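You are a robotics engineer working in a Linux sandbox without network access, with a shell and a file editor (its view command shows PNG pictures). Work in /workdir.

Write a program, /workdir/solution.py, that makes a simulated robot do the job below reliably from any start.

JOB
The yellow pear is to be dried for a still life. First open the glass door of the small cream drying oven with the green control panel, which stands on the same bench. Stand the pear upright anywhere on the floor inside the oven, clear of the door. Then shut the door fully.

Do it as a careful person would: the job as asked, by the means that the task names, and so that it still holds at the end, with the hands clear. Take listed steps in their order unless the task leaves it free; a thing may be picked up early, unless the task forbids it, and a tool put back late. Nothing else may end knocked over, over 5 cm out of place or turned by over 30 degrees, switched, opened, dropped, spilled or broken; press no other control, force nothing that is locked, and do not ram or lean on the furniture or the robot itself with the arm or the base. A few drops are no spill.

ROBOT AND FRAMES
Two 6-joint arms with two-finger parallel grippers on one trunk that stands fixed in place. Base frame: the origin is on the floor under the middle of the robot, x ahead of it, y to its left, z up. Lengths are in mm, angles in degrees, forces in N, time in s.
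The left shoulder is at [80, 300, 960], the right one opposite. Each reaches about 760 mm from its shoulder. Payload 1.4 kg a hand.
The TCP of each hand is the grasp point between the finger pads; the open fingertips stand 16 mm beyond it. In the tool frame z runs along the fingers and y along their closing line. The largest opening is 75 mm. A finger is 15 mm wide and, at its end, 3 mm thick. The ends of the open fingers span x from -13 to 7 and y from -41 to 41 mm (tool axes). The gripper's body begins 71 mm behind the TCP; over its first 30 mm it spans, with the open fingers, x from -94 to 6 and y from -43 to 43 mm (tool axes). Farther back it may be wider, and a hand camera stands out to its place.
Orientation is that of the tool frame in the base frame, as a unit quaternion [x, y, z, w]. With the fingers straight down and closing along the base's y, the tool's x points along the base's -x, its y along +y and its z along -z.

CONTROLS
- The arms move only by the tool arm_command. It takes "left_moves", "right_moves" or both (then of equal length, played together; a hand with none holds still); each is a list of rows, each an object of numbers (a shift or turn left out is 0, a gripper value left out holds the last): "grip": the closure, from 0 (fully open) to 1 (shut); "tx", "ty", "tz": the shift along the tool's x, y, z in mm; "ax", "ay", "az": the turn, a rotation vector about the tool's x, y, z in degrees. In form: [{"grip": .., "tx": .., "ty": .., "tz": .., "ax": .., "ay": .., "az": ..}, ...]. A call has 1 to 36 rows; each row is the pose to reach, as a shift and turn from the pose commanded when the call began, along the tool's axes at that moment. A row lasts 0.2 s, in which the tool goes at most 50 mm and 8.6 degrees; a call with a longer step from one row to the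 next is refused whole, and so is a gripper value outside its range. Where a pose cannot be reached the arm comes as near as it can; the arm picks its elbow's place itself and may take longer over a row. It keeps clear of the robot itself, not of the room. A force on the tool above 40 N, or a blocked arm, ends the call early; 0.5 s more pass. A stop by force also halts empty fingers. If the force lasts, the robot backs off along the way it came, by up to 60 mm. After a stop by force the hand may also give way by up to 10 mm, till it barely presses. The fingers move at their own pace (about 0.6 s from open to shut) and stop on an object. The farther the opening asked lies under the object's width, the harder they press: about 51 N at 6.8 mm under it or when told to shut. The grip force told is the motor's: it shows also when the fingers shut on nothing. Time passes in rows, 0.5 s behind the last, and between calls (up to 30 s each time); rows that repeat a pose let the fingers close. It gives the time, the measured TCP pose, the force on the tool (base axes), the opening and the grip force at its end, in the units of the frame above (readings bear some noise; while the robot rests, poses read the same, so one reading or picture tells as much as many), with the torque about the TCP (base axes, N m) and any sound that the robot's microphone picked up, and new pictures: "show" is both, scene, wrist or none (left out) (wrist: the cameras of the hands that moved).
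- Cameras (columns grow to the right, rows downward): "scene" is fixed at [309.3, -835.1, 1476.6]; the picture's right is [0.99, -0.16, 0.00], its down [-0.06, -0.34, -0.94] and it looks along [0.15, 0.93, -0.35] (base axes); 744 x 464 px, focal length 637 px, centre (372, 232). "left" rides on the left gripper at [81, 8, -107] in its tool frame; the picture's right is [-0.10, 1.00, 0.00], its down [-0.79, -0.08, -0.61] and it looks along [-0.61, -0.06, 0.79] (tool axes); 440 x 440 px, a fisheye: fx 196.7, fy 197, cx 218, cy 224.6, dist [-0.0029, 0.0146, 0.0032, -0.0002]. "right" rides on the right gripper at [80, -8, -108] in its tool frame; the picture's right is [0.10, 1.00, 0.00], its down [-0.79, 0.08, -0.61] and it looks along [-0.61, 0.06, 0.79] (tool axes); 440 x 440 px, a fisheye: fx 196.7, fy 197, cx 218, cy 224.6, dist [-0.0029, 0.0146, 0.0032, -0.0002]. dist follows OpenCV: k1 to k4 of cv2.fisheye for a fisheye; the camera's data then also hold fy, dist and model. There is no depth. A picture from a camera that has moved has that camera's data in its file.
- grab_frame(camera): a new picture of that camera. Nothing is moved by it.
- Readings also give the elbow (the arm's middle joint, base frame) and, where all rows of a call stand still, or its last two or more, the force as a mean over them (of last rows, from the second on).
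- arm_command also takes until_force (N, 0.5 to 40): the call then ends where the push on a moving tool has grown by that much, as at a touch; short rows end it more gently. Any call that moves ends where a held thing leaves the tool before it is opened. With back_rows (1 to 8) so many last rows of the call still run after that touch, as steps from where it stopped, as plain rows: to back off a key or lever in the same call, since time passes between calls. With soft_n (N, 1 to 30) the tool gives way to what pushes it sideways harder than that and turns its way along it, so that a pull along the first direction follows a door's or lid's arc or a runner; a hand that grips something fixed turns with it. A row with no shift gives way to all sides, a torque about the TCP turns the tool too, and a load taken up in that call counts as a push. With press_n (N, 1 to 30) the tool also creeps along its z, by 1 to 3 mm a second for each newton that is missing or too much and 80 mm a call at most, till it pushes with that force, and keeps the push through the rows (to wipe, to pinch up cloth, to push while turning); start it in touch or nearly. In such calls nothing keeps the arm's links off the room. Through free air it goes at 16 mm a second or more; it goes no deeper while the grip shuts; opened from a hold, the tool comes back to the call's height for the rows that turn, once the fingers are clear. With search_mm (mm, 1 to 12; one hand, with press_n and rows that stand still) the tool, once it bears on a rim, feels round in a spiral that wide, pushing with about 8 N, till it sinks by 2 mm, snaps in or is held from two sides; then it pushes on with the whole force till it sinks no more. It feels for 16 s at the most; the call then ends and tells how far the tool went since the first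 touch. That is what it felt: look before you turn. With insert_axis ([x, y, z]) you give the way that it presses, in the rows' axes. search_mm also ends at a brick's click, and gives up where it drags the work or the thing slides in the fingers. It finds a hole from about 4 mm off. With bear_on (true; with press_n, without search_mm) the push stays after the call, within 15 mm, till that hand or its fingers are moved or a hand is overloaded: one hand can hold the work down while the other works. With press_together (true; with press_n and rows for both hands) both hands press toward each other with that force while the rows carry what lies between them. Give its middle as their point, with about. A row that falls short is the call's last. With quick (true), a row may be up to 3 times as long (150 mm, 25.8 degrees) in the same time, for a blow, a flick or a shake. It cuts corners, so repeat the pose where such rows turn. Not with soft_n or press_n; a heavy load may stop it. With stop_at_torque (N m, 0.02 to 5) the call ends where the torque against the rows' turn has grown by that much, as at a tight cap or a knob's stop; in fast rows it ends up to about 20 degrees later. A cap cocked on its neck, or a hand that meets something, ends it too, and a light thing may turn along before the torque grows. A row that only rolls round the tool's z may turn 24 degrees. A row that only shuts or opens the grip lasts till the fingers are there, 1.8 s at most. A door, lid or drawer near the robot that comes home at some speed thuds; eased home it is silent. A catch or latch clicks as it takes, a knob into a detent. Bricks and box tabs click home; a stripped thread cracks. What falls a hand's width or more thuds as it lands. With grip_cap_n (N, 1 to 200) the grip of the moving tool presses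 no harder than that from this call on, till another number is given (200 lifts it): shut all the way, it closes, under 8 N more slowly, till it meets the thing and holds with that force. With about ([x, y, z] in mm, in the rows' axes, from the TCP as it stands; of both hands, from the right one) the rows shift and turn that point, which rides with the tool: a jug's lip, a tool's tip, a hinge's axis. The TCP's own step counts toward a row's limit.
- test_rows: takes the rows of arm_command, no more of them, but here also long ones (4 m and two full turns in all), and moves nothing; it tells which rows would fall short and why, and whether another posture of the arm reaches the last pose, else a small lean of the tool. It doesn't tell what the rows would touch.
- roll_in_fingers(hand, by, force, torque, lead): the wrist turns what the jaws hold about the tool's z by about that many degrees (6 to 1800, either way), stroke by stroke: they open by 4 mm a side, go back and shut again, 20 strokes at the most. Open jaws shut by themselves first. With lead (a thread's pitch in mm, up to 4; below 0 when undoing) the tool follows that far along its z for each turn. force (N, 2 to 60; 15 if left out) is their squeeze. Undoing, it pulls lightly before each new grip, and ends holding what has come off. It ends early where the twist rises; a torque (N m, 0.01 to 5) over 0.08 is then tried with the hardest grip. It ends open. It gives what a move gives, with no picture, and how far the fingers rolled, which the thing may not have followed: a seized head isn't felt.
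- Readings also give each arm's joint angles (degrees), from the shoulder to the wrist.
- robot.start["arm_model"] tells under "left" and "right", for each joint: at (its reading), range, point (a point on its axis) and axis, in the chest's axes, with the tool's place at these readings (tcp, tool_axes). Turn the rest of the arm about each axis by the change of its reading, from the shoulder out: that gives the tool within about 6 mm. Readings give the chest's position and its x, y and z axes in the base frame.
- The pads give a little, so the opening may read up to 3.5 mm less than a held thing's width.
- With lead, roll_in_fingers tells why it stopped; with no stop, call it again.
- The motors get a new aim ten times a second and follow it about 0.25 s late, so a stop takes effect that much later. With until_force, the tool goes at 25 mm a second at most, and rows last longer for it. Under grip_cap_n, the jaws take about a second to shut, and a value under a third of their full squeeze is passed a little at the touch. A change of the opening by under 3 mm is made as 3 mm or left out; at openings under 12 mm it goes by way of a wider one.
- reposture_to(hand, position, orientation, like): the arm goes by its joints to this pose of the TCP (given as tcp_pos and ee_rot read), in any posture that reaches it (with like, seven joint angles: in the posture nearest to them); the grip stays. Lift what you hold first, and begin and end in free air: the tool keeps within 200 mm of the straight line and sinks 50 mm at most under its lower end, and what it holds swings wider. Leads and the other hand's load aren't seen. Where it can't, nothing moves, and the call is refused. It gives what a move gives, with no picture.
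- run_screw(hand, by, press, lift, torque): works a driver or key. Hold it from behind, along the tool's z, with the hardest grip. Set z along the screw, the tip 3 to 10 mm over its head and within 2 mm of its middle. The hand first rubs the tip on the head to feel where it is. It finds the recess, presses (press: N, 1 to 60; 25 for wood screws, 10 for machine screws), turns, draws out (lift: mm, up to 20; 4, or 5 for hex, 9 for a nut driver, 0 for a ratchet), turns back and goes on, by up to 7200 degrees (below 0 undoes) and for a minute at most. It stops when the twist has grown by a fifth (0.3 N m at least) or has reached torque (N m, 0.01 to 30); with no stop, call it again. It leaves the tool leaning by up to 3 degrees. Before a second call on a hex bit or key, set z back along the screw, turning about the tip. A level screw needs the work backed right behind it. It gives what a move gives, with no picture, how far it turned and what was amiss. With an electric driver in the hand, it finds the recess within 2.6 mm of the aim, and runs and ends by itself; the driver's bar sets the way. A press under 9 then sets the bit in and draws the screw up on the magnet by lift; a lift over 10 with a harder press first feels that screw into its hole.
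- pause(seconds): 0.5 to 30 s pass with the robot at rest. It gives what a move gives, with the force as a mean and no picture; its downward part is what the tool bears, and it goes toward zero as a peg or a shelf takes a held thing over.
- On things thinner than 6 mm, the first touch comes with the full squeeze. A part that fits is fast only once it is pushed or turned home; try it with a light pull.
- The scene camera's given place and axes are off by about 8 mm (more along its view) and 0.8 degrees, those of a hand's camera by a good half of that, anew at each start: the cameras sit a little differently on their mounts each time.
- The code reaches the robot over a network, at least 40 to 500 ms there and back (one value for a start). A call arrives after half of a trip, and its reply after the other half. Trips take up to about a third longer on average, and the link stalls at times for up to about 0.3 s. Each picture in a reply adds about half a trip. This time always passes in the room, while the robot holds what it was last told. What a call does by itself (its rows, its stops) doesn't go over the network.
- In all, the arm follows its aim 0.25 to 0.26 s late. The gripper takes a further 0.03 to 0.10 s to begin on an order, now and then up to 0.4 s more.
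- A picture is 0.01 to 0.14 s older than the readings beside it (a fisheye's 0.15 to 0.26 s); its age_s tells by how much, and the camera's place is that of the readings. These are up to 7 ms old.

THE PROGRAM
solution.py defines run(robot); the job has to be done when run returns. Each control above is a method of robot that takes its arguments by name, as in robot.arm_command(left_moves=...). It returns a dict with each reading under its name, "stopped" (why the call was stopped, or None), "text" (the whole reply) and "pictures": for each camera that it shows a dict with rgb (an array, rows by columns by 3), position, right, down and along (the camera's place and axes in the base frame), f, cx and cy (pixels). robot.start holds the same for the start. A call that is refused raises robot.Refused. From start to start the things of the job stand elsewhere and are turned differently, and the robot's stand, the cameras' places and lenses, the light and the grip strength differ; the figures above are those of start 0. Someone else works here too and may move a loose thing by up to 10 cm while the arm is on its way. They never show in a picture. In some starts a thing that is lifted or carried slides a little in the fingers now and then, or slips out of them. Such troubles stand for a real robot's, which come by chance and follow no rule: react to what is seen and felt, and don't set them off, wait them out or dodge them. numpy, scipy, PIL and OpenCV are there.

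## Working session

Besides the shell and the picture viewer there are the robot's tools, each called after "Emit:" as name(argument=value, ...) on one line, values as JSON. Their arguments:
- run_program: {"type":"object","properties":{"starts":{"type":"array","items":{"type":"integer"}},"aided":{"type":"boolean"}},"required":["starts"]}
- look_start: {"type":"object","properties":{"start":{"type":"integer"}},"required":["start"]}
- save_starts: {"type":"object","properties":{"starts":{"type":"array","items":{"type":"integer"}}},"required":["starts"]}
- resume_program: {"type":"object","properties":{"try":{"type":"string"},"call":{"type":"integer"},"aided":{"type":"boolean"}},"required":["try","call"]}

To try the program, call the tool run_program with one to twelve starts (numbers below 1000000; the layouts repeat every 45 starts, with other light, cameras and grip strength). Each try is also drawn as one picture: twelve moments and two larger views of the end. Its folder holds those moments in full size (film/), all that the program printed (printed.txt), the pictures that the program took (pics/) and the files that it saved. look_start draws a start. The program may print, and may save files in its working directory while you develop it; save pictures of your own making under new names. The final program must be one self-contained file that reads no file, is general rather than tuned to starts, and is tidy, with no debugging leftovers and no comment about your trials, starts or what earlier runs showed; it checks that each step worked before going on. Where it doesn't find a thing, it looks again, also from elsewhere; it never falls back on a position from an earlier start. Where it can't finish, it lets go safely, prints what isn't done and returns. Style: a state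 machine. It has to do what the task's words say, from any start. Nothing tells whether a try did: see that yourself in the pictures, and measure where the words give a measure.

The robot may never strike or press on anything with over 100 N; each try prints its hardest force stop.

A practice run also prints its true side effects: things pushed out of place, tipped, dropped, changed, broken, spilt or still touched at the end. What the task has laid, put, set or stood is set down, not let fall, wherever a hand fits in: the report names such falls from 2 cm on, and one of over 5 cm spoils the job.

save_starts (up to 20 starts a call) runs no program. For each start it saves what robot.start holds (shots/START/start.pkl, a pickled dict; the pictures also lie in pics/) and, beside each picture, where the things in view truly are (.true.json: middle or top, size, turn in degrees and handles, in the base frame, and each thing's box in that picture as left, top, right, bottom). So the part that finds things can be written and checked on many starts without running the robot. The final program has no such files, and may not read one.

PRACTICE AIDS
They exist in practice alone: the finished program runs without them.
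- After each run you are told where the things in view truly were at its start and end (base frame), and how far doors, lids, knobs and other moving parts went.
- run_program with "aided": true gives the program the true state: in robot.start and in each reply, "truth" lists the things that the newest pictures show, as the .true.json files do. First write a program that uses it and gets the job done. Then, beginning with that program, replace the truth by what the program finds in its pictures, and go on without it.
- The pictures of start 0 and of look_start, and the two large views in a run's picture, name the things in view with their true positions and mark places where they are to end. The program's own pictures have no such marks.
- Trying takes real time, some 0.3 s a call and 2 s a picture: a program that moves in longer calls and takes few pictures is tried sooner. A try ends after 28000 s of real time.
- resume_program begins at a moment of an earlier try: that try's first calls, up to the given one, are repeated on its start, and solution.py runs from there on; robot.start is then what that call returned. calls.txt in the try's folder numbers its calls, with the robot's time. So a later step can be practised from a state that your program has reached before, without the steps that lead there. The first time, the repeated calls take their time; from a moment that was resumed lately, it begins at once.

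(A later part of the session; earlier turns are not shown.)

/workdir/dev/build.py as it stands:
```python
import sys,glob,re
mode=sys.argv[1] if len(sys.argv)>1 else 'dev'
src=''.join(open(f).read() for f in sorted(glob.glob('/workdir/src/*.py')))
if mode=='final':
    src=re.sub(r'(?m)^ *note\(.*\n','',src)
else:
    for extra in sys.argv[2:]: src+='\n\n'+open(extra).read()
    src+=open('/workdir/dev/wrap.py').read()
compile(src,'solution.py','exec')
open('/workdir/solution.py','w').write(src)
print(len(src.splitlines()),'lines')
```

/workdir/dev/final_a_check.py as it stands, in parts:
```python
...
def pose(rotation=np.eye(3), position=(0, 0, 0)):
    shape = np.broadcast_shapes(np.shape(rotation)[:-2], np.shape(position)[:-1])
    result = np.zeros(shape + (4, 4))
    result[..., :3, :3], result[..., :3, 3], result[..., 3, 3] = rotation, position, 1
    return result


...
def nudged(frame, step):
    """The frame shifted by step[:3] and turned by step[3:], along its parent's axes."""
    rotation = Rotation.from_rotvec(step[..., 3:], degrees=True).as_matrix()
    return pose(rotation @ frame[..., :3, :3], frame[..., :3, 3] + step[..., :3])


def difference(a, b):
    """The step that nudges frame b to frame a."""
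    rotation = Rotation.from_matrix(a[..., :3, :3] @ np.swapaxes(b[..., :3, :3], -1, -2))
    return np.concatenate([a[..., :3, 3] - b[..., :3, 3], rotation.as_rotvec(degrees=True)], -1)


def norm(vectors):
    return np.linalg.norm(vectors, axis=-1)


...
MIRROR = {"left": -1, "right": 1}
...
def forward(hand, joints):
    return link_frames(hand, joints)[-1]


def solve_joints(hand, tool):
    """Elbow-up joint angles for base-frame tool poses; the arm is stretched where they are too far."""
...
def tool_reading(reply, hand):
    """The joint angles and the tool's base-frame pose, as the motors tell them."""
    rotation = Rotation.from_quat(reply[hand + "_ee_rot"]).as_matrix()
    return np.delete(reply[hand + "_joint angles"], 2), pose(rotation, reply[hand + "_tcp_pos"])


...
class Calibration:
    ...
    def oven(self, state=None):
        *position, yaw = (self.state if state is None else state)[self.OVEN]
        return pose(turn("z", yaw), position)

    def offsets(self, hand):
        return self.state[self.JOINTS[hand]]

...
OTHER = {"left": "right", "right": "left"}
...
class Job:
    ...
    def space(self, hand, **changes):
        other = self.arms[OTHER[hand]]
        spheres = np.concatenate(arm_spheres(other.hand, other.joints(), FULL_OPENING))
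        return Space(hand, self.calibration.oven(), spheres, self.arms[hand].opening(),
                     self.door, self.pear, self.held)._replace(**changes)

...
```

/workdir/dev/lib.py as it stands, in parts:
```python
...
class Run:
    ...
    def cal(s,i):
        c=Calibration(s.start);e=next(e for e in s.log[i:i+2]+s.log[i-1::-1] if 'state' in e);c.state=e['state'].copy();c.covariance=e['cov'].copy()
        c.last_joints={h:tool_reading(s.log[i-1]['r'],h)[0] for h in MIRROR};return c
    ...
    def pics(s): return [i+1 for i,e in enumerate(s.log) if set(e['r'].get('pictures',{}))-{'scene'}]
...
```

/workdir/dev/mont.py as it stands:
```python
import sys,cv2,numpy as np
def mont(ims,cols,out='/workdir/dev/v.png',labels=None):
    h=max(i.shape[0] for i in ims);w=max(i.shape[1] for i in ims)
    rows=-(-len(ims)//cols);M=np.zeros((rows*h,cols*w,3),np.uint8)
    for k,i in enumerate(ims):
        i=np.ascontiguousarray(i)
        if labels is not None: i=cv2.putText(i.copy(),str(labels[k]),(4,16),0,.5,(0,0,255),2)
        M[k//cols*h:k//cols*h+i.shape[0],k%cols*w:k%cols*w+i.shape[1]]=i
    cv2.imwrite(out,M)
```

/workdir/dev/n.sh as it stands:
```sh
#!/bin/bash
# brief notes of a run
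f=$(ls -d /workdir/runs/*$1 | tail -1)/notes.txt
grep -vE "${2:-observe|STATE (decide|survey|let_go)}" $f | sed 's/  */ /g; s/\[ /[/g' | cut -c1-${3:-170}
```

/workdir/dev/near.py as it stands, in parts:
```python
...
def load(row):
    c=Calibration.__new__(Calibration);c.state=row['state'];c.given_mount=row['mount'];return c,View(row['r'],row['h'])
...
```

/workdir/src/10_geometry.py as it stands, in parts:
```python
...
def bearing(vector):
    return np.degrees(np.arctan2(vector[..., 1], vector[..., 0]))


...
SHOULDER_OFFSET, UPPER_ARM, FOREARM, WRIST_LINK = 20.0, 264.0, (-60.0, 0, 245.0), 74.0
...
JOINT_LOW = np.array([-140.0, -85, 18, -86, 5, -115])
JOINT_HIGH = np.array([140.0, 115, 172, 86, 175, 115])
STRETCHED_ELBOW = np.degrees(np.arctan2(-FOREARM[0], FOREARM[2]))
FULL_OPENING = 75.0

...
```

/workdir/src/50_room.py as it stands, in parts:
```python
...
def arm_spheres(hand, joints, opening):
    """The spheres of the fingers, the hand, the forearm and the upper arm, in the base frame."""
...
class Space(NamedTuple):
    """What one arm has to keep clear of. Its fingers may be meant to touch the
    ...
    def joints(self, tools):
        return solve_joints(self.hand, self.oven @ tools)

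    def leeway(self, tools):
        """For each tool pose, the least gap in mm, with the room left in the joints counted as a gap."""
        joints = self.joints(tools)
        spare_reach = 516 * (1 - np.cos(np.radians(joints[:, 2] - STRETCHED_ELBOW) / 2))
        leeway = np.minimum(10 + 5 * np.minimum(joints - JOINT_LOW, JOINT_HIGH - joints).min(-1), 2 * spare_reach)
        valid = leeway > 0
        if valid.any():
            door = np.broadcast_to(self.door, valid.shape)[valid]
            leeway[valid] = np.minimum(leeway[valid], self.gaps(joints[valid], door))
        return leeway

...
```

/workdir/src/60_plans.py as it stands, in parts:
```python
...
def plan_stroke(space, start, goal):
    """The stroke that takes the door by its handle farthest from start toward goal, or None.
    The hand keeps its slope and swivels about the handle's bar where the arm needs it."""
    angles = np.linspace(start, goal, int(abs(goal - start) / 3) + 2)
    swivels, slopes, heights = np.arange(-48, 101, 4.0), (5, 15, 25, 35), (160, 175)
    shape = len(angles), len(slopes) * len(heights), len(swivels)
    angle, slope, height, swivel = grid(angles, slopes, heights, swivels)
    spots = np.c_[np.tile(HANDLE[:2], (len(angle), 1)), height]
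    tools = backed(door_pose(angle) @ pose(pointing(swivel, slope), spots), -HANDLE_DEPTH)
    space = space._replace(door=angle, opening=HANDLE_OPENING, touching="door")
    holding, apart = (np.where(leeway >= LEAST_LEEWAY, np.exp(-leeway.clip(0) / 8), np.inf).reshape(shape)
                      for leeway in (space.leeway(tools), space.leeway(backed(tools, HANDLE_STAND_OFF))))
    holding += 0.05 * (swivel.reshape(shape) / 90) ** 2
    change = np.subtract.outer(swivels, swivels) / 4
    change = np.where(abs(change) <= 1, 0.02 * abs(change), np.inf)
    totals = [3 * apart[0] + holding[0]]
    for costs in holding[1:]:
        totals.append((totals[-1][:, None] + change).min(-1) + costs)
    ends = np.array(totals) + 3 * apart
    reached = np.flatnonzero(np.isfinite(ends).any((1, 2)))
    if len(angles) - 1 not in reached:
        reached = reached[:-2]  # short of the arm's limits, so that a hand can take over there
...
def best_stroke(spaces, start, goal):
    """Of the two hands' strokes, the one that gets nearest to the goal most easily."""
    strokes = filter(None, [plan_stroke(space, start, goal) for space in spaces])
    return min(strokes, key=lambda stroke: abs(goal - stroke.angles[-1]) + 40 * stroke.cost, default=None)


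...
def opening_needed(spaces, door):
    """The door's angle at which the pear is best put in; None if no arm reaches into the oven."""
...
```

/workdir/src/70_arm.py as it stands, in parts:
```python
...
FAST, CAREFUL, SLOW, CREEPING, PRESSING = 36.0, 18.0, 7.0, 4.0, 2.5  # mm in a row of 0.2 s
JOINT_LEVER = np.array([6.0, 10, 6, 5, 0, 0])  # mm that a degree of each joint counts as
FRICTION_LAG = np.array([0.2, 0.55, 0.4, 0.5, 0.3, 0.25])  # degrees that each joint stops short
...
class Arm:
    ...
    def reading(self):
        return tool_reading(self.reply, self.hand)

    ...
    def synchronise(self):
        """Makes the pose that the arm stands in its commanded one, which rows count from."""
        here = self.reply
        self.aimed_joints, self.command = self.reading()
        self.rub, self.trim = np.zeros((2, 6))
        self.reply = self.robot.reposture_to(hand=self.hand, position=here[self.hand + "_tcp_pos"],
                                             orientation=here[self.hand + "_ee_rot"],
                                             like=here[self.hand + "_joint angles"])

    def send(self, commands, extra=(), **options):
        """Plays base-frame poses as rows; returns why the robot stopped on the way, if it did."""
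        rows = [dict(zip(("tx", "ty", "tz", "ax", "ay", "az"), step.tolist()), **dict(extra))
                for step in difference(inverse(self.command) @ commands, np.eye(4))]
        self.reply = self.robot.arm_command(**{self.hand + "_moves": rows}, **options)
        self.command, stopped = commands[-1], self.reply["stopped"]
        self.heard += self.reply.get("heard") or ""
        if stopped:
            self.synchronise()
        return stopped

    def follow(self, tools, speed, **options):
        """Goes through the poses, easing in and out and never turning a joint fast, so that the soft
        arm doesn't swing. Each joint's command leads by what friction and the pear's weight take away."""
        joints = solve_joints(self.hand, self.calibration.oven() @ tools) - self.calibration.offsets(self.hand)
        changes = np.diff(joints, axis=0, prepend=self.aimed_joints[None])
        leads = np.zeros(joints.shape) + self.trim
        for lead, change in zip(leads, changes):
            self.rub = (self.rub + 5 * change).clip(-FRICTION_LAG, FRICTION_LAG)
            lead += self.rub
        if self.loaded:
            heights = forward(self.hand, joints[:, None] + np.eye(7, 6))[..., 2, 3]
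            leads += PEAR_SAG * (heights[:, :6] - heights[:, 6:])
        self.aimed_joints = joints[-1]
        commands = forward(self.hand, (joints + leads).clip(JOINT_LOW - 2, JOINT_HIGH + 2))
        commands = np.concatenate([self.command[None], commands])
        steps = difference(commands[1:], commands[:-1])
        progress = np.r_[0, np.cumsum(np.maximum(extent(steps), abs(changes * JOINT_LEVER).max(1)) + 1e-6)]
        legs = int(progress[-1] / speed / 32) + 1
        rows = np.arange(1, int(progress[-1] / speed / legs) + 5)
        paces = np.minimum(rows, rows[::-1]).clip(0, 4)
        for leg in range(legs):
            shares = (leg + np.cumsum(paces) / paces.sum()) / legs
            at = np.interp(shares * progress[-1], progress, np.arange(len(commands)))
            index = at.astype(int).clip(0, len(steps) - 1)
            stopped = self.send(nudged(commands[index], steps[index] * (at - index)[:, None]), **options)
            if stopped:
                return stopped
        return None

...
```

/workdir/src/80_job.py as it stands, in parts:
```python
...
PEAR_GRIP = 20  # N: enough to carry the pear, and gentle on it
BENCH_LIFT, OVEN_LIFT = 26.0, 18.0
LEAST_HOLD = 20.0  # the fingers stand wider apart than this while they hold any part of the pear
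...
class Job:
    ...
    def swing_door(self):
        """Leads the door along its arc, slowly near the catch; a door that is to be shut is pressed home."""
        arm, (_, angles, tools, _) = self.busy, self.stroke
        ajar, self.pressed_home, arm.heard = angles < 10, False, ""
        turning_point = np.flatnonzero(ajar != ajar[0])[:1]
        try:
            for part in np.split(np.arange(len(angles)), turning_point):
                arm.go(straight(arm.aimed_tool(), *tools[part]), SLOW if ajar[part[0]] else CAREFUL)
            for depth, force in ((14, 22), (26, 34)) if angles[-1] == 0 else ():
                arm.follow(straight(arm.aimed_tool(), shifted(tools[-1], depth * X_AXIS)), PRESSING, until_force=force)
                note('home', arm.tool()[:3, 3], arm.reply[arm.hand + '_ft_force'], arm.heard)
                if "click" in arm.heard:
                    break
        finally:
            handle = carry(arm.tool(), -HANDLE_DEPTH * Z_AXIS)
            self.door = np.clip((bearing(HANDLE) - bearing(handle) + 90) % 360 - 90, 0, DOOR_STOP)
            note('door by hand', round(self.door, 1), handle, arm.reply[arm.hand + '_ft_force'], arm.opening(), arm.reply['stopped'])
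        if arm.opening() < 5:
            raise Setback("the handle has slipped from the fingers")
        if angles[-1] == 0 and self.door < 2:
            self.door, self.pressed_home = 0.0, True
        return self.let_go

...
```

```bash
cd /workdir; bash dev/n.sh 025_start0 | tail -12; cat > dev/miss.py <<'E'
exec(open('/workdir/dev/lib.py').read())
import collections
M=collections.defaultdict(list);TX=collections.Counter()
for d in sorted(glob.glob('/workdir/runs/0[2-9]*/log.pkl')):
    n=d.split('/')[-2]
    if n[:3]<'022': continue
    L=pickle.load(open(d,'rb'))['log'];st=pickle.load(open(d,'rb'))['start']
    cmd={h:tool_reading(st,h)[1] for h in MIRROR}
    for i,e in enumerate(L):
        if e['name']=='reposture_to':
            h=e['kw']['hand'];cmd[h]=pose(Rotation.from_quat(e['kw']['orientation']).as_matrix(),e['kw']['position']);continue
        h='left' if 'left_moves' in e['kw'] else 'right';row=e['kw'][h+'_moves'][-1]
        cmd[h]=cmd[h]@nudged(np.eye(4),np.array([row[k] for k in('tx','ty','tz','ax','ay','az')]))
        dd=difference(tool_reading(e['r'],h)[1],cmd[h])
        M[tuple(e['stack'][:2])].append((round(float(norm(dd[:3])),1),round(float(norm(dd[3:])),1),n,i+1,bool(e['r']['stopped'])))
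        for l in e['r']['text'].split('\n'):
            if l.strip() and not l.startswith(('left_', 'right_', 'clock', 'chest', 'stops so')) and not any(w in l for w in ('allow a turn', 'picture', 'truth')): TX[l[:110]]+=1
for k,v in M.items(): print(k,len(v),sorted([x for x in v if not x[4]])[::-1][:3])
for k,v in TX.most_common(): print(v,k)
print([k for k in e['r']])
E
python dev/miss.py
```

```text
[82] stroke left [107.6 0. ] 0.19
[82] STATE take_handle 217.9
[85] door near 108.0 expected 107.5632429600559
[88] STATE swing_door 238.1
[93] home [-25.9 -298.1 165.5] [-1.9, 1.2, 1.4] 
[94] !! ['swing_door', 'follow'] heard: click
[94] home [-25.6 -290.5 205.4] [-7.7, 1.4, 5.2] click
[94] door by hand 0.0 [-28.5 -291.4 205.5] [-7.7, 1.4, 5.2] 9.2 None
[96] !! ['let_go', 'set_fingers'] left hand out of reach, approached as far as the arm can: row 1 (row 1: the arm is stretched; short by 0.0 mm and 3.0 degrees)
[97] !! ['let_go', 'go_straight'] left hand out of reach, approached as far as the arm can: row 1 (row 1: the arm is stretched; short by 20.0 mm and 0.0 degrees)
[101] door seen 0.0 expected 0.0
[101] cpu 34
('survey', 'observe') 422 [(5.1, 1.3, '027_start78', 52, False), (1.9, 0.4, '023_start4', 12, False), (1.7, 0.3, '025_start21', 11, False)]
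('take_pear', 'set_fingers') 173 [(7.8, 1.2, '022_start17', 36, False), (6.9, 0.8, '027_start81', 28, False), (6.8, 0.5, '026_start72', 99, False)]
('take_pear', 'travel') 165 [(6.2, 1.2, '031_start87', 55, False), (5.9, 1.1, '026_start68', 30, False), (5.9, 1.0, '023_start7', 62, False)]
('take_pear', 'observe') 165 [(6.2, 1.2, '031_start87', 56, False), (5.8, 1.1, '026_start68', 31, False), (5.7, 1.0, '023_start7', 103, False)]
('take_pear', 'go_straight') 144 [(7.9, 1.2, '022_start17', 35, False), (7.2, 0.8, '026_start72', 97, False), (7.0, 0.4, '026_start72', 98, False)]
('take_pear', 'settle') 12 [(5.7, 1.0, '023_start8', 27, False), (4.0, 0.6, '023_start24', 59, False), (3.8, 0.7, '023_start8', 29, False)]
('carry_pear', 'go_straight') 73 [(30.1, 3.6, '024_start14', 21, False), (28.5, 3.7, '027_start82', 72, False), (28.4, 3.4, '026_start75', 21, False)]
('carry_pear', 'placing') 109 [(29.8, 3.6, '024_start14', 22, False), (28.3, 3.4, '026_start75', 22, False), (28.2, 3.7, '027_start82', 73, False)]
('carry_pear', 'travel') 112 [(26.2, 4.2, '024_start15', 43, False), (22.6, 3.3, '024_start14', 64, False), (20.7, 3.6, '024_start14', 23, False)]
('set_pear_down', 'placing') 68 [(20.8, 3.6, '024_start14', 24, False), (20.5, 3.3, '027_start81', 32, False), (20.0, 3.1, '025_start0', 25, False)]
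('set_pear_down', 'go_straight') 268 [(35.6, 4.5, '026_start72', 131, False), (34.4, 4.7, '026_start71', 67, False), (34.1, 4.5, '027_start78', 66, False)]
('set_pear_down', 'let_go') 201 [(18.1, 2.0, '022_start17', 74, False), (17.9, 1.9, '022_start17', 75, False), (17.6, 1.8, '024_start19', 48, False)]
('set_pear_down', 'observe') 67 [(11.8, 1.4, '026_start71', 74, False), (11.7, 1.4, '031_start88', 73, False), (11.7, 1.4, '023_start9', 74, False)]
('survey', 'withdraw') 248 [(65.6, 3.4, '025_start0', 98, False), (6.2, 1.0, '023_start7', 9, False), (6.1, 1.0, '027_start76', 7, False)]
('set_pear_down', 'settle') 52 [(23.6, 3.7, '025_start0', 71, False), (23.0, 3.3, '027_start80', 45, False), (21.4, 3.1, '031_start87', 69, False)]
('take_handle', 'set_fingers') 145 [(7.5, 1.6, '031_start88', 82, False), (7.5, 0.8, '026_start68', 17, False), (7.5, 0.8, '025_start16', 27, False)]
('take_handle', 'travel') 75 [(22.7, 1.9, '024_start12', 84, False), (4.8, 0.7, '026_start68', 14, False), (4.6, 0.7, '023_start4', 14, False)]
('take_handle', 'look') 75 [(20.7, 1.5, '024_start12', 85, False), (4.9, 0.7, '026_start68', 15, False), (4.5, 0.3, '027_start80', 15, False)]
('take_handle', 'go_straight') 72 [(7.5, 0.6, '025_start16', 26, False), (7.4, 0.8, '027_start81', 49, False), (7.4, 0.6, '027_start78', 41, False)]
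('swing_door', 'go') 225 [(15.0, 2.1, '031_start88', 86, False), (14.0, 2.3, '031_start88', 85, False), (13.6, 1.8, '031_start88', 84, False)]
('swing_door', 'follow') 59 [(57.9, 7.4, '025_start0', 94, False), (26.7, 3.1, '026_start72', 154, False), (25.0, 3.5, '022_start17', 91, False)]
('let_go', 'follow') 81 [(38.5, 6.0, '026_start72', 66, False), (32.6, 5.6, '025_start13', 91, False), (27.0, 3.9, '026_start72', 155, False)]
('let_go', 'set_fingers') 77 [(48.8, 5.7, '025_start0', 96, False), (12.5, 1.2, '031_start88', 91, False), (10.3, 0.9, '026_start68', 69, False)]
('let_go', 'go_straight') 91 [(69.8, 4.8, '025_start0', 97, False), (12.1, 1.7, '031_start88', 92, False), (11.7, 1.4, '026_start68', 70, False)]
('find_oven', 'go') 76 [(2.5, 0.4, '027_start76', 3, False), (2.5, 0.4, '024_start13', 3, False), (2.4, 0.7, '027_start78', 1, False)]
('find_oven', 'look') 76 [(0.9, 0.2, '025_start16', 5, False), (0.9, 0.2, '024_start13', 5, False), (0.8, 0.3, '025_start18', 6, False)]
('take_handle', 'observe') 36 [(1.2, 0.3, '027_start77', 18, False), (1.1, 0.3, '025_start21', 18, False), (1.0, 0.2, '025_start15', 18, False)]
('take_handle', 'settle') 8 [(5.2, 0.8, '025_start0', 87, False), (4.1, 0.8, '023_start24', 84, False), (3.9, 0.7, '031_start87', 87, False)]
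('let_go', 'check_grip') 3 [(9.2, 2.0, '024_start13', 25, False), (0.9, 0.3, '023_start7', 33, False), (0.1, 0.0, '023_start7', 52, False)]
('give_up', 'withdraw') 2 [(3.0, 0.7, '024_start13', 106, False), (1.3, 0.7, '024_start15', 128, False)]
35 heard: click
2 stopped in row 21 (left hand): the force on the tool changed by as much as was asked; the commanded pose now l
1 stopped in row 8 (right hand): the held thing left the tool; the commanded pose is now the measured one
1 stopped in row 11 (right hand): the held thing left the tool; the commanded pose is now the measured one
1 stopped in row 15 (left hand): the force on the tool changed by as much as was asked; the commanded pose now l
1 stopped in row 14 (left hand): the force on the tool changed by as much as was asked; the commanded pose now l
1 stopped in row 35 (left hand): the force on the tool changed by as much as was asked; the commanded pose now l
1 stopped in row 8 (left hand): the held thing left the tool; the commanded pose is now the measured one
1 left hand out of reach, approached as far as the arm can: row 1 (row 1: the arm is stretched; short by 0.0 mm 
1 left hand out of reach, approached as far as the arm can: row 1 (row 1: the arm is stretched; short by 20.0 mm
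1 stopped in row 19 (left hand): the force on the tool changed by as much as was asked; the commanded pose now l
1 stopped in row 5 (left hand): the held thing left the tool; the commanded pose is now the measured one
1 stopped in row 9 (left hand): the held thing left the tool; the commanded pose is now the measured one
1 stopped in row 12 (left hand): the force on the tool changed by as much as was asked; the commanded pose now l
1 stopped in row 29 (left hand): the force on the tool changed by as much as was asked; the commanded pose now l
1 stopped in row 18 (left hand): the force on the tool passed its limit at 40 N (the readings are from after the
['stopped', 'text', 'clock', 'left_tcp_pos', 'left_ee_rot', 'left_ft_force', 'left_mean force', 'left_wrist_torque', 'left_gripper_width', 'left_gripper_force', 'left_joint angles', 'left_elbow', 'right_tcp_pos', 'right_ee_rot', 'right_ft_force', 'right_mean force', 'right_wrist_torque', 'right_gripper_width', 'right_gripper_force', 'right_joint angles', 'right_elbow', "right joints allow a turn about the tool's z of", 'chest position', 'chest axes', 'stops so far', 'pictures']
```

```bash
cd /workdir; cat > dev/strokes.py <<'E'
exec(open('/workdir/dev/lib.py').read())
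for n in sys.argv[1:]:
    R=Run(n);i=R.pics()[3];c=R.cal(i);r=R.log[i-1]['r']
    sp=[]
    for h in MIRROR:
        o=OTHER[h];s=np.concatenate(arm_spheres(o,tool_reading(r,o)[0]+c.offsets(o),75))
        sp.append(Space(h,c.oven(),s,75,0))
    out=[];door=0
    def d(s):
        j=next(x for x in sp if x.hand==s.hand).joints(s.tools)
        return f'{s.hand[0]} {s.angles[0]:.0f}>{s.angles[-1]:.0f} yaw {bearing(s.tools[0,:3,2]):.0f}>{bearing(s.tools[-1,:3,2]):.0f} elb {j[0,2]:.0f}>{j[-1,2]:.0f} min {j[:,2].min():.0f} c{s.cost:.2f}'
    w=opening_needed(sp,0)
    if w is None: print(n,'none');continue
    while door<w-1 and (s:=best_stroke(sp,door,w)): out.append(d(s));door=s.angles[-1]
    while door>0 and (s:=best_stroke(sp,door,0)): out.append(d(s));door=s.angles[-1]
    print(n,' | '.join(out))
E
L="031_start87 025_start0 026_start72 027_start81 025_start16 022_start17 025_start18 025_start20 025_start21 023_start24 023_start4 023_start7 023_start9 024_start14 027_start80 027_start76"
ls runs | grep -E "_start(1|2|3|46)$"
python dev/strokes.py $L
python - <<'E'
import re
def sub(f,a,b):
    s=open(f).read();assert s.count(a)==1,(f,a);open(f,'w').write(s.replace(a,b))
sub('src/10_geometry.py','''STRETCHED_ELBOW = np.degrees(np.arctan2(-FOREARM[0], FOREARM[2]))
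''','''STRETCHED_ELBOW, STRAIGHTEST_ELBOW = np.degrees(np.arctan2(-FOREARM[0], FOREARM[2])), 23.0
''')
s=open('src/10_geometry.py').read()
s+='''

def spare_reach(joints):
    """How much farther the wrist could reach out."""
    return (UPPER_ARM + norm(FOREARM)) * (1 - np.cos(np.radians(joints[..., 2] - STRETCHED_ELBOW) / 2))


def bent(joints):
    """The joints for nearly the same pose, but with the elbow kept from stretching, where it would lock or flip."""
    return joints + np.maximum(STRAIGHTEST_ELBOW - joints[..., 2:3], 0) * [0, -0.49, 1, -0.51, 0, 0]
'''
open('src/10_geometry.py','w').write(s)
sub('src/50_room.py','''        spare_reach = 516 * (1 - np.cos(np.radians(joints[:, 2] - STRETCHED_ELBOW) / 2))
        leeway = np.minimum(10 + 5 * np.minimum(joints - JOINT_LOW, JOINT_HIGH - joints).min(-1), 2 * spare_reach)
''','''        spare_turn = np.minimum(joints - JOINT_LOW, JOINT_HIGH - joints).min(-1)
        leeway = np.minimum(10 + 5 * spare_turn, 2 * spare_reach(joints))
''')
sub('src/60_plans.py','''    holding += 0.05 * (swivel.reshape(shape) / 90) ** 2
''','''    holding += (0.05 * (swivel / 90) ** 2 + np.exp(-spare_reach(space.joints(tools)) / 18)).reshape(shape)
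''')
sub('src/60_plans.py','''    The hand keeps its slope and swivels about the handle's bar where the arm needs it."""''','''    The hand keeps its slope and swivels about the handle's bar, so that the arm has room and reach to spare."""''')
E
python dev/strokes.py $L; grep -n "def tool_reading" -A12 src/*.py
```

```text
015_start1
016_start1
016_start2
016_start3
017_start1
018_start1
019_start1
020_start1
020_start2
020_start3
021_start1
031_start87 l 0>104 yaw 20>-32 elb 40>140 min 40 c0.19 | l 104>0 yaw -32>20 elb 140>40 min 40 c0.19
025_start0 l 0>108 yaw 16>-32 elb 34>133 min 34 c0.19 | l 108>0 yaw -32>16 elb 133>34 min 34 c0.19
026_start72 l 0>104 yaw 20>-32 elb 39>141 min 39 c0.19 | l 104>0 yaw -32>20 elb 141>39 min 39 c0.19
027_start81 l 0>104 yaw 20>-32 elb 42>141 min 42 c0.19 | l 104>0 yaw -32>20 elb 141>42 min 42 c0.19
025_start16 l 0>108 yaw 4>-36 elb 39>139 min 39 c0.19 | l 108>0 yaw -36>4 elb 139>39 min 39 c0.19
031_start87 l 0>104 yaw 0>-32 elb 67>140 min 67 c0.19 | l 104>0 yaw -32>0 elb 140>67 min 67 c0.19
025_start0 l 0>108 yaw -4>-32 elb 62>133 min 62 c0.20 | l 108>0 yaw -32>-4 elb 133>62 min 62 c0.20
026_start72 l 0>104 yaw 0>-32 elb 67>141 min 67 c0.19 | l 104>0 yaw -32>0 elb 141>67 min 67 c0.19
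027_start81 l 0>104 yaw 0>-32 elb 69>141 min 69 c0.19 | l 104>0 yaw -32>0 elb 141>69 min 69 c0.19
025_start16 l 0>108 yaw -16>-36 elb 60>139 min 60 c0.20 | l 108>0 yaw -36>-16 elb 139>60 min 60 c0.20
src/40_sight.py:5:def tool_reading(reply, hand):
src/40_sight.py-6-    """The joint angles and the tool's base-frame pose, as the motors tell them."""
src/40_sight.py-7-    rotation = Rotation.from_quat(reply[hand + "_ee_rot"]).as_matrix()
src/40_sight.py-8-    return np.delete(reply[hand + "_joint angles"], 2), pose(rotation, reply[hand + "_tcp_pos"])
src/40_sight.py-9-
src/40_sight.py-10-
src/40_sight.py-11-class View(Picture):
src/40_sight.py-12-    """A hand camera's picture with the readings that go with it."""
src/40_sight.py-13-
src/40_sight.py-14-    def __init__(self, reply, hand):
src/40_sight.py-15-        super().__init__(reply["pictures"][hand])
src/40_sight.py-16-        self.hand, self.reading = hand, tool_reading(reply, hand)
src/40_sight.py-17-        self.opening = reply[hand + "_gripper_width"]Traceback (most recent call last):
  File "/workdir/dev/strokes.py", line 3, in <module>
    R=Run(n);i=R.pics()[3];c=R.cal(i);r=R.log[i-1]['r']
                             ~~~~~^^^
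  File "<string>", line 16, in cal
  File "/workdir/src/40_sight.py", line 38, in __init__
    views = [View(start, hand) for hand in MIRROR]
             ~~~~^^^^^^^^^^^^^
  File "/workdir/src/40_sight.py", line 15, in __init__
    super().__init__(reply["pictures"][hand])
                     ~~~~~~~~~~~~~~~~~^^^^^^
KeyError: 'right'
Traceback (most recent call last):
  File "/workdir/dev/strokes.py", line 3, in <module>
    R=Run(n);i=R.pics()[3];c=R.cal(i);r=R.log[i-1]['r']
                             ~~~~~^^^
  File "<string>", line 16, in cal
  File "/workdir/src/40_sight.py", line 38, in __init__
    views = [View(start, hand) for hand in MIRROR]
             ~~~~^^^^^^^^^^^^^
  File "/workdir/src/40_sight.py", line 15, in __init__
    super().__init__(reply["pictures"][hand])
                     ~~~~~~~~~~~~~~~~~^^^^^^
KeyError: 'right'
```

```bash
cd /workdir; L="025_start18 025_start20 025_start21 023_start24 023_start4 023_start7 023_start9 024_start14 027_start80 027_start76 021_start1 020_start2 020_start3"
python dev/strokes.py $L 2>&1 | tail -14
python - <<'E'
def sub(f,a,b):
    s=open(f).read();assert s.count(a)==1,(f,a);open(f,'w').write(s.replace(a,b))
sub('src/70_arm.py','''        here = self.reply
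        self.aimed_joints, self.command = self.reading()
        self.rub, self.trim = np.zeros((2, 6))
        self.reply = self.robot.reposture_to(hand=self.hand, position=here[self.hand + "_tcp_pos"],
                                             orientation=here[self.hand + "_ee_rot"],
                                             like=here[self.hand + "_joint angles"])
''','''        joints, tool = self.reading()
        self.aimed_joints, self.rub, self.trim = bent(joints), np.zeros(6), np.zeros(6)
        self.command = nudged(tool, difference(*forward(self.hand, np.array([self.aimed_joints, joints]))))
        self.reply = self.robot.reposture_to(hand=self.hand, position=self.command[:3, 3].tolist(),
                                             orientation=Rotation.from_matrix(self.command[:3, :3]).as_quat().tolist(),
                                             like=np.insert(self.aimed_joints, 2, 0).tolist())
''')
sub('src/70_arm.py','''        self.heard += self.reply.get("heard") or ""
        if stopped:
''','''        self.heard += self.reply.get("heard") or ""
        if not stopped and norm(difference(self.reading()[1], self.command)[:3]) > MOST_LAG:
            stopped = "left behind by its command"
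        if stopped:
''')
sub('src/70_arm.py','''        joints = solve_joints(self.hand, self.calibration.oven() @ tools) - self.calibration.offsets(self.hand)
''','''        joints = bent(solve_joints(self.hand, self.calibration.oven() @ tools) - self.calibration.offsets(self.hand))
''')
sub('src/70_arm.py','''JOINT_LEVER =''','''MOST_LAG = 55.0  # mm that the tool may rest off its command
JOINT_LEVER =''')
sub('src/80_job.py','''((14, 22), (26, 34)) if angles[-1] == 0 else ():''','''PRESSES if angles[-1] == 0 else ():''')
sub('src/80_job.py','''BENCH_LIFT, OVEN_LIFT =''','''PRESSES = (12, 20), (24, 28), (36, 34)  # mm beyond the shut door and the most N, till the catch clicks
BENCH_LIFT, OVEN_LIFT =''')
E
python dev/build.py dev
```

```text
025_start20 l 0>84 yaw 36>-20 elb 72>132 min 72 c0.18 | l 84>0 yaw -20>36 elb 132>72 min 72 c0.18
025_start21 r 0>73 yaw 44>3 elb 116>110 min 110 c0.18 | l 73>87 yaw -17>-31 elb 78>66 min 66 c0.13 | l 87>49 yaw -31>-5 elb 66>52 min 52 c0.19 | r 49>0 yaw -1>44 elb 131>116 min 116 c0.15
023_start24 l 0>81 yaw 40>-17 elb 73>141 min 73 c0.17 | l 81>0 yaw -17>40 elb 141>73 min 73 c0.17
023_start4 r 0>84 yaw 44>-16 elb 72>136 min 72 c0.18 | l 84>96 yaw -40>-52 elb 119>129 min 119 c0.10 | l 96>47 yaw -96>-55 elb 109>56 min 56 c0.18 | r 47>0 yaw -3>44 elb 151>72 min 72 c0.15
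023_start7 l 0>104 yaw 0>-32 elb 65>140 min 65 c0.19 | l 104>0 yaw -32>0 elb 140>65 min 65 c0.19
023_start9 l 0>104 yaw 0>-32 elb 67>140 min 67 c0.19 | l 104>0 yaw -32>0 elb 140>67 min 67 c0.19
024_start14 l 0>104 yaw 4>-28 elb 69>144 min 69 c0.20 | l 104>0 yaw -28>4 elb 144>69 min 69 c0.20
027_start80 l 0>104 yaw 0>-32 elb 67>141 min 67 c0.19 | l 104>0 yaw -32>0 elb 141>67 min 67 c0.19
027_start76 l 0>108 yaw 0>-32 elb 67>137 min 67 c0.20 | l 108>0 yaw -32>0 elb 137>67 min 67 c0.20
Traceback (most recent call last):
  File "/workdir/dev/strokes.py", line 3, in <module>
    R=Run(n);i=R.pics()[3];c=R.cal(i);r=R.log[i-1]['r']
  File "<string>", line 14, in __init__
FileNotFoundError: [Errno 2] No such file or directory: '/workdir/runs/021_start1/log.pkl'
1695 lines
```

Emit:
run_program(starts=[87,88,0,72])

```text
start 87: the program ran to its end; ended at 373 s after 129 calls; force stops 0; side effects: none; picture: runs/032_start87/film.png
truly, at the start (base frame, mm): drying cabinet door middle [690.0, 114.0, 1050.0], turned to 0.0 degrees (shut 0.0, open 115.0); pear middle [487.0, 2.0, 928.0], turned -162.0 degrees; hare transfer film middle [451.0, -325.0, 880.0], turned -90.0 degrees; bird film negative middle [456.0, 285.0, 880.0], turned -91.0 degrees; cream coaster blank middle [456.0, -210.0, 882.0], turned -90.0 degrees; boat transfer film middle [451.0, -435.0, 880.0], turned -90.0 degrees; cyanotype sheet middle [461.0, 460.0, 880.0], turned -90.0 degrees; white coaster blank middle [478.0, -548.0, 882.0], turned 0.0 degrees; plate bench left drawer middle [609.0, -158.0, 760.0], slid to 0.0 (shut 0.0, open 360.0); orange polymer plate middle [461.0, 640.0, 881.0], turned -88.0 degrees; heat press die middle [656.0, -450.0, 964.0], slid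 to 0.0 (shut 0.0, open 24.0); heat press power switch middle [576.0, -588.0, 920.0], turned to 0.0 degrees (shut 0.0, open 90.0); screen squeegee middle [458.0, -670.0, 891.0], turned -90.0 degrees; plate bench far left drawer middle [609.0, 527.0, 760.0], slid to 0.0 (shut 0.0, open 360.0); exposure unit start button middle [626.0, 550.0, 975.0], slid to -0.0 (shut 0.0, open 4.0); heat press middle [689.0, -492.0, 990.0], turned -90.0 degrees
truly, at the end (base frame, mm): drying cabinet door middle [690.0, 114.0, 1050.0], turned to 0.0 degrees (shut 0.0, open 115.0); pear middle [776.0, 154.0, 979.0], turned -126.0 degrees; cream coaster blank middle [456.0, -210.0, 882.0], turned -90.0 degrees; bird film negative middle [456.0, 285.0, 880.0], turned -91.0 degrees; hare transfer film middle [451.0, -325.0, 880.0], turned -90.0 degrees; boat transfer film middle [451.0, -435.0, 880.0], turned -90.0 degrees; cyanotype sheet middle [461.0, 460.0, 880.0], turned -90.0 degrees; heat press lever middle [593.0, -450.0, 1194.0], turned to -0.0 degrees (shut 0.0, open 42.0)
truly, parts that move: drying cabinet door turns from 0 (shut) to 115 (open) degrees: 0 at the start, 0 to 104.2 on the way, 0 at the end; plate bench left drawer slides from 0 (shut) to 360 (open) mm: 0 at the start, 0 to 0 on the way, 0 at the end; heat press die slides from 0 (shut) to 24 (open) mm: 0 at the start, 0 to 0 on the way, 0 at the end; heat press power switch turns from 0 (shut) to 90 (open) degrees: 0 at the start, 0 to 0 on the way, 0 at the end; plate bench far left drawer slides from 0 (shut) to 360 (open) mm: 0 at the start, 0 to 0 on the way, 0 at the end; exposure unit start button slides from 0 (shut) to 4 (open) mm: -0 at the start, -0 to -0 on the way, -0 at the end; drying cabinet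 power switch turns from 0 (shut) to 90 (open) degrees: 0 at the start, 0 to 0 on the way, 0 at the end; heat press lever turns from 0 (shut) to 42 (open) degrees: -0 at the start, -0 to -0 on the way, -0 at the end
Setback in take_pear: the pear is elsewhere than it was seen before
Done: the pear stands in the oven and the door is shut.

start 88: the program ran to its end; ended at 320 s after 116 calls; force stops 0; side effects: none; picture: runs/032_start88/film.png
truly, at the start (base frame, mm): drying cabinet door middle [690.0, 114.0, 1050.0], turned to 0.0 degrees (shut 0.0, open 115.0); pear middle [500.0, -16.0, 928.0], turned -34.0 degrees; hare transfer film middle [451.0, -325.0, 880.0], turned -90.0 degrees; bird film negative middle [456.0, 285.0, 880.0], turned -91.0 degrees; cream coaster blank middle [456.0, -210.0, 882.0], turned -90.0 degrees; boat transfer film middle [451.0, -435.0, 880.0], turned -90.0 degrees; cyanotype sheet middle [461.0, 460.0, 880.0], turned -90.0 degrees; white coaster blank middle [478.0, -548.0, 882.0], turned 0.0 degrees; plate bench left drawer middle [609.0, -158.0, 760.0], slid to 0.0 (shut 0.0, open 360.0); orange polymer plate middle [461.0, 640.0, 881.0], turned -88.0 degrees; heat press die middle [656.0, -450.0, 964.0], slid to 0.0 (shut 0.0, open 24.0); plate bench far left drawer middle [609.0, 527.0, 760.0], slid to 0.0 (shut 0.0, open 360.0); heat press power switch middle [576.0, -588.0, 920.0], turned to 0.0 degrees (shut 0.0, open 90.0); screen squeegee middle [458.0, -670.0, 891.0], turned -90.0 degrees; exposure unit start button middle [626.0, 550.0, 975.0], slid to -0.0 (shut 0.0, open 4.0); heat press middle [689.0, -492.0, 990.0], turned -90.0 degrees
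truly, at the end (base frame, mm): drying cabinet door middle [690.0, 114.0, 1050.0], turned to 0.0 degrees (shut 0.0, open 115.0); pear middle [781.0, 112.0, 979.0], turned -11.0 degrees; bird film negative middle [456.0, 285.0, 880.0], turned -91.0 degrees; cream coaster blank middle [456.0, -210.0, 882.0], turned -90.0 degrees; hare transfer film middle [451.0, -325.0, 880.0], turned -90.0 degrees; boat transfer film middle [451.0, -435.0, 880.0], turned -90.0 degrees; cyanotype sheet middle [461.0, 460.0, 880.0], turned -90.0 degrees; heat press lever middle [593.0, -450.0, 1194.0], turned to -0.0 degrees (shut 0.0, open 42.0)
truly, parts that move: drying cabinet door turns from 0 (shut) to 115 (open) degrees: 0 at the start, 0 to 103.9 on the way, 0 at the end; plate bench left drawer slides from 0 (shut) to 360 (open) mm: 0 at the start, 0 to 0 on the way, 0 at the end; heat press die slides from 0 (shut) to 24 (open) mm: 0 at the start, 0 to 0 on the way, 0 at the end; plate bench far left drawer slides from 0 (shut) to 360 (open) mm: 0 at the start, 0 to 0 on the way, 0 at the end; heat press power switch turns from 0 (shut) to 90 (open) degrees: 0 at the start, 0 to 0 on the way, 0 at the end; exposure unit start button slides from 0 (shut) to 4 (open) mm: -0 at the start, -0 to -0 on the way, -0 at the end; drying cabinet power switch turns from 0 (shut) to 90 (open) degrees: 0 at the start, 0 to 0 on the way, 0 at the end; heat press lever turns from 0 (shut) to 42 (open) degrees: -0 at the start, -0 to -0 on the way, -0 at the end
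Setback in carry_pear: the right arm was stopped in row 5 (right hand): the held thing left the tool; the commanded pose is now the measured one
Done: the pear stands in the oven and the door is shut.

start 0: the program ran to its end; ended at 283 s after 99 calls; force stops 0; side effects: none; picture: runs/032_start0/film.png
truly, at the start (base frame, mm): drying cabinet door middle [690.0, 114.0, 1050.0], turned to 0.0 degrees (shut 0.0, open 115.0); pear middle [546.0, 50.0, 928.0], turned 142.0 degrees; hare transfer film middle [451.0, -325.0, 880.0], turned -90.0 degrees; bird film negative middle [456.0, 285.0, 880.0], turned -91.0 degrees; cream coaster blank middle [456.0, -210.0, 882.0], turned -90.0 degrees; boat transfer film middle [451.0, -435.0, 880.0], turned -90.0 degrees; cyanotype sheet middle [461.0, 460.0, 880.0], turned -90.0 degrees; white coaster blank middle [478.0, -548.0, 882.0], turned 0.0 degrees; plate bench left drawer middle [609.0, -158.0, 760.0], slid to 0.0 (shut 0.0, open 360.0); orange polymer plate middle [461.0, 640.0, 881.0], turned -88.0 degrees; heat press die middle [656.0, -450.0, 964.0], slid to 0.0 (shut 0.0, open 24.0); heat press power switch middle [576.0, -588.0, 920.0], turned to 0.0 degrees (shut 0.0, open 90.0); screen squeegee middle [458.0, -670.0, 891.0], turned -90.0 degrees; plate bench far left drawer middle [609.0, 527.0, 760.0], slid to 0.0 (shut 0.0, open 360.0); exposure unit start button middle [626.0, 550.0, 975.0], slid to -0.0 (shut 0.0, open 4.0); heat press middle [689.0, -492.0, 990.0], turned -90.0 degrees
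truly, at the end (base frame, mm): drying cabinet door middle [690.0, 114.0, 1050.0], turned to 0.0 degrees (shut 0.0, open 115.0); pear middle [757.0, 172.0, 979.0], turned 141.0 degrees; drying cabinet floor top [830.0, 120.0, 930.0], turned -90.0 degrees; cream coaster blank middle [456.0, -210.0, 882.0], turned -90.0 degrees; bird film negative middle [456.0, 285.0, 880.0], turned -91.0 degrees; hare transfer film middle [451.0, -325.0, 880.0], turned -90.0 degrees; boat transfer film middle [451.0, -435.0, 880.0], turned -90.0 degrees; cyanotype sheet middle [461.0, 460.0, 880.0], turned -90.0 degrees; heat press lever middle [593.0, -450.0, 1194.0], turned to -0.0 degrees (shut 0.0, open 42.0)
truly, parts that move: drying cabinet door turns from 0 (shut) to 115 (open) degrees: 0 at the start, 0 to 107.1 on the way, 0 at the end; plate bench left drawer slides from 0 (shut) to 360 (open) mm: 0 at the start, 0 to 0 on the way, 0 at the end; heat press die slides from 0 (shut) to 24 (open) mm: 0 at the start, 0 to 0 on the way, 0 at the end; heat press power switch turns from 0 (shut) to 90 (open) degrees: 0 at the start, 0 to 0 on the way, 0 at the end; plate bench far left drawer slides from 0 (shut) to 360 (open) mm: 0 at the start, 0 to 0 on the way, 0 at the end; exposure unit start button slides from 0 (shut) to 4 (open) mm: -0 at the start, -0 to -0 on the way, -0 at the end; drying cabinet power switch turns from 0 (shut) to 90 (open) degrees: 0 at the start, 0 to 0 on the way, 0 at the end; heat press lever turns from 0 (shut) to 42 (open) degrees: -0 at the start, -0 to -0 on the way, -0 at the end
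Done: the pear stands in the oven and the door is shut.

start 72: the program ran to its end; ended at 265 s after 96 calls; force stops 0; side effects: none; picture: runs/032_start72/film.png
truly, at the start (base frame, mm): drying cabinet door middle [690.0, 114.0, 1050.0], turned to 0.0 degrees (shut 0.0, open 115.0); pear middle [509.0, -56.0, 928.0], turned 51.0 degrees; hare transfer film middle [451.0, -325.0, 880.0], turned -90.0 degrees; bird film negative middle [456.0, 285.0, 880.0], turned -91.0 degrees; cream coaster blank middle [456.0, -210.0, 882.0], turned -90.0 degrees; boat transfer film middle [451.0, -435.0, 880.0], turned -90.0 degrees; cyanotype sheet middle [461.0, 460.0, 880.0], turned -90.0 degrees; white coaster blank middle [478.0, -548.0, 882.0], turned 0.0 degrees; plate bench left drawer middle [609.0, -158.0, 760.0], slid to 0.0 (shut 0.0, open 360.0); orange polymer plate middle [461.0, 640.0, 881.0], turned -88.0 degrees; heat press die middle [656.0, -450.0, 964.0], slid to 0.0 (shut 0.0, open 24.0); heat press power switch middle [576.0, -588.0, 920.0], turned to 0.0 degrees (shut 0.0, open 90.0); screen squeegee middle [458.0, -670.0, 891.0], turned -90.0 degrees; plate bench far left drawer middle [609.0, 527.0, 760.0], slid to 0.0 (shut 0.0, open 360.0); exposure unit start button middle [626.0, 550.0, 975.0], slid to -0.0 (shut 0.0, open 4.0); heat press middle [689.0, -492.0, 990.0], turned -90.0 degrees
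truly, at the end (base frame, mm): drying cabinet door middle [690.0, 114.0, 1050.0], turned to 0.0 degrees (shut 0.0, open 115.0); pear middle [766.0, 111.0, 979.0], turned 56.0 degrees; cream coaster blank middle [456.0, -210.0, 882.0], turned -90.0 degrees; bird film negative middle [456.0, 285.0, 880.0], turned -91.0 degrees; hare transfer film middle [451.0, -325.0, 880.0], turned -90.0 degrees; boat transfer film middle [451.0, -435.0, 880.0], turned -90.0 degrees; cyanotype sheet middle [461.0, 460.0, 880.0], turned -90.0 degrees; heat press lever middle [593.0, -450.0, 1194.0], turned to -0.0 degrees (shut 0.0, open 42.0)
truly, parts that move: drying cabinet door turns from 0 (shut) to 115 (open) degrees: 0 at the start, 0 to 101.8 on the way, 0 at the end; plate bench left drawer slides from 0 (shut) to 360 (open) mm: 0 at the start, 0 to 0 on the way, 0 at the end; heat press die slides from 0 (shut) to 24 (open) mm: 0 at the start, 0 to 0 on the way, 0 at the end; heat press power switch turns from 0 (shut) to 90 (open) degrees: 0 at the start, 0 to 0 on the way, 0 at the end; plate bench far left drawer slides from 0 (shut) to 360 (open) mm: 0 at the start, 0 to 0 on the way, 0 at the end; exposure unit start button slides from 0 (shut) to 4 (open) mm: -0 at the start, -0 to -0 on the way, -0 at the end; drying cabinet power switch turns from 0 (shut) to 90 (open) degrees: 0 at the start, 0 to 0 on the way, 0 at the end; heat press lever turns from 0 (shut) to 42 (open) degrees: -0 at the start, -0 to -0 on the way, -0 at the end
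Done: the pear stands in the oven and the door is shut.
```

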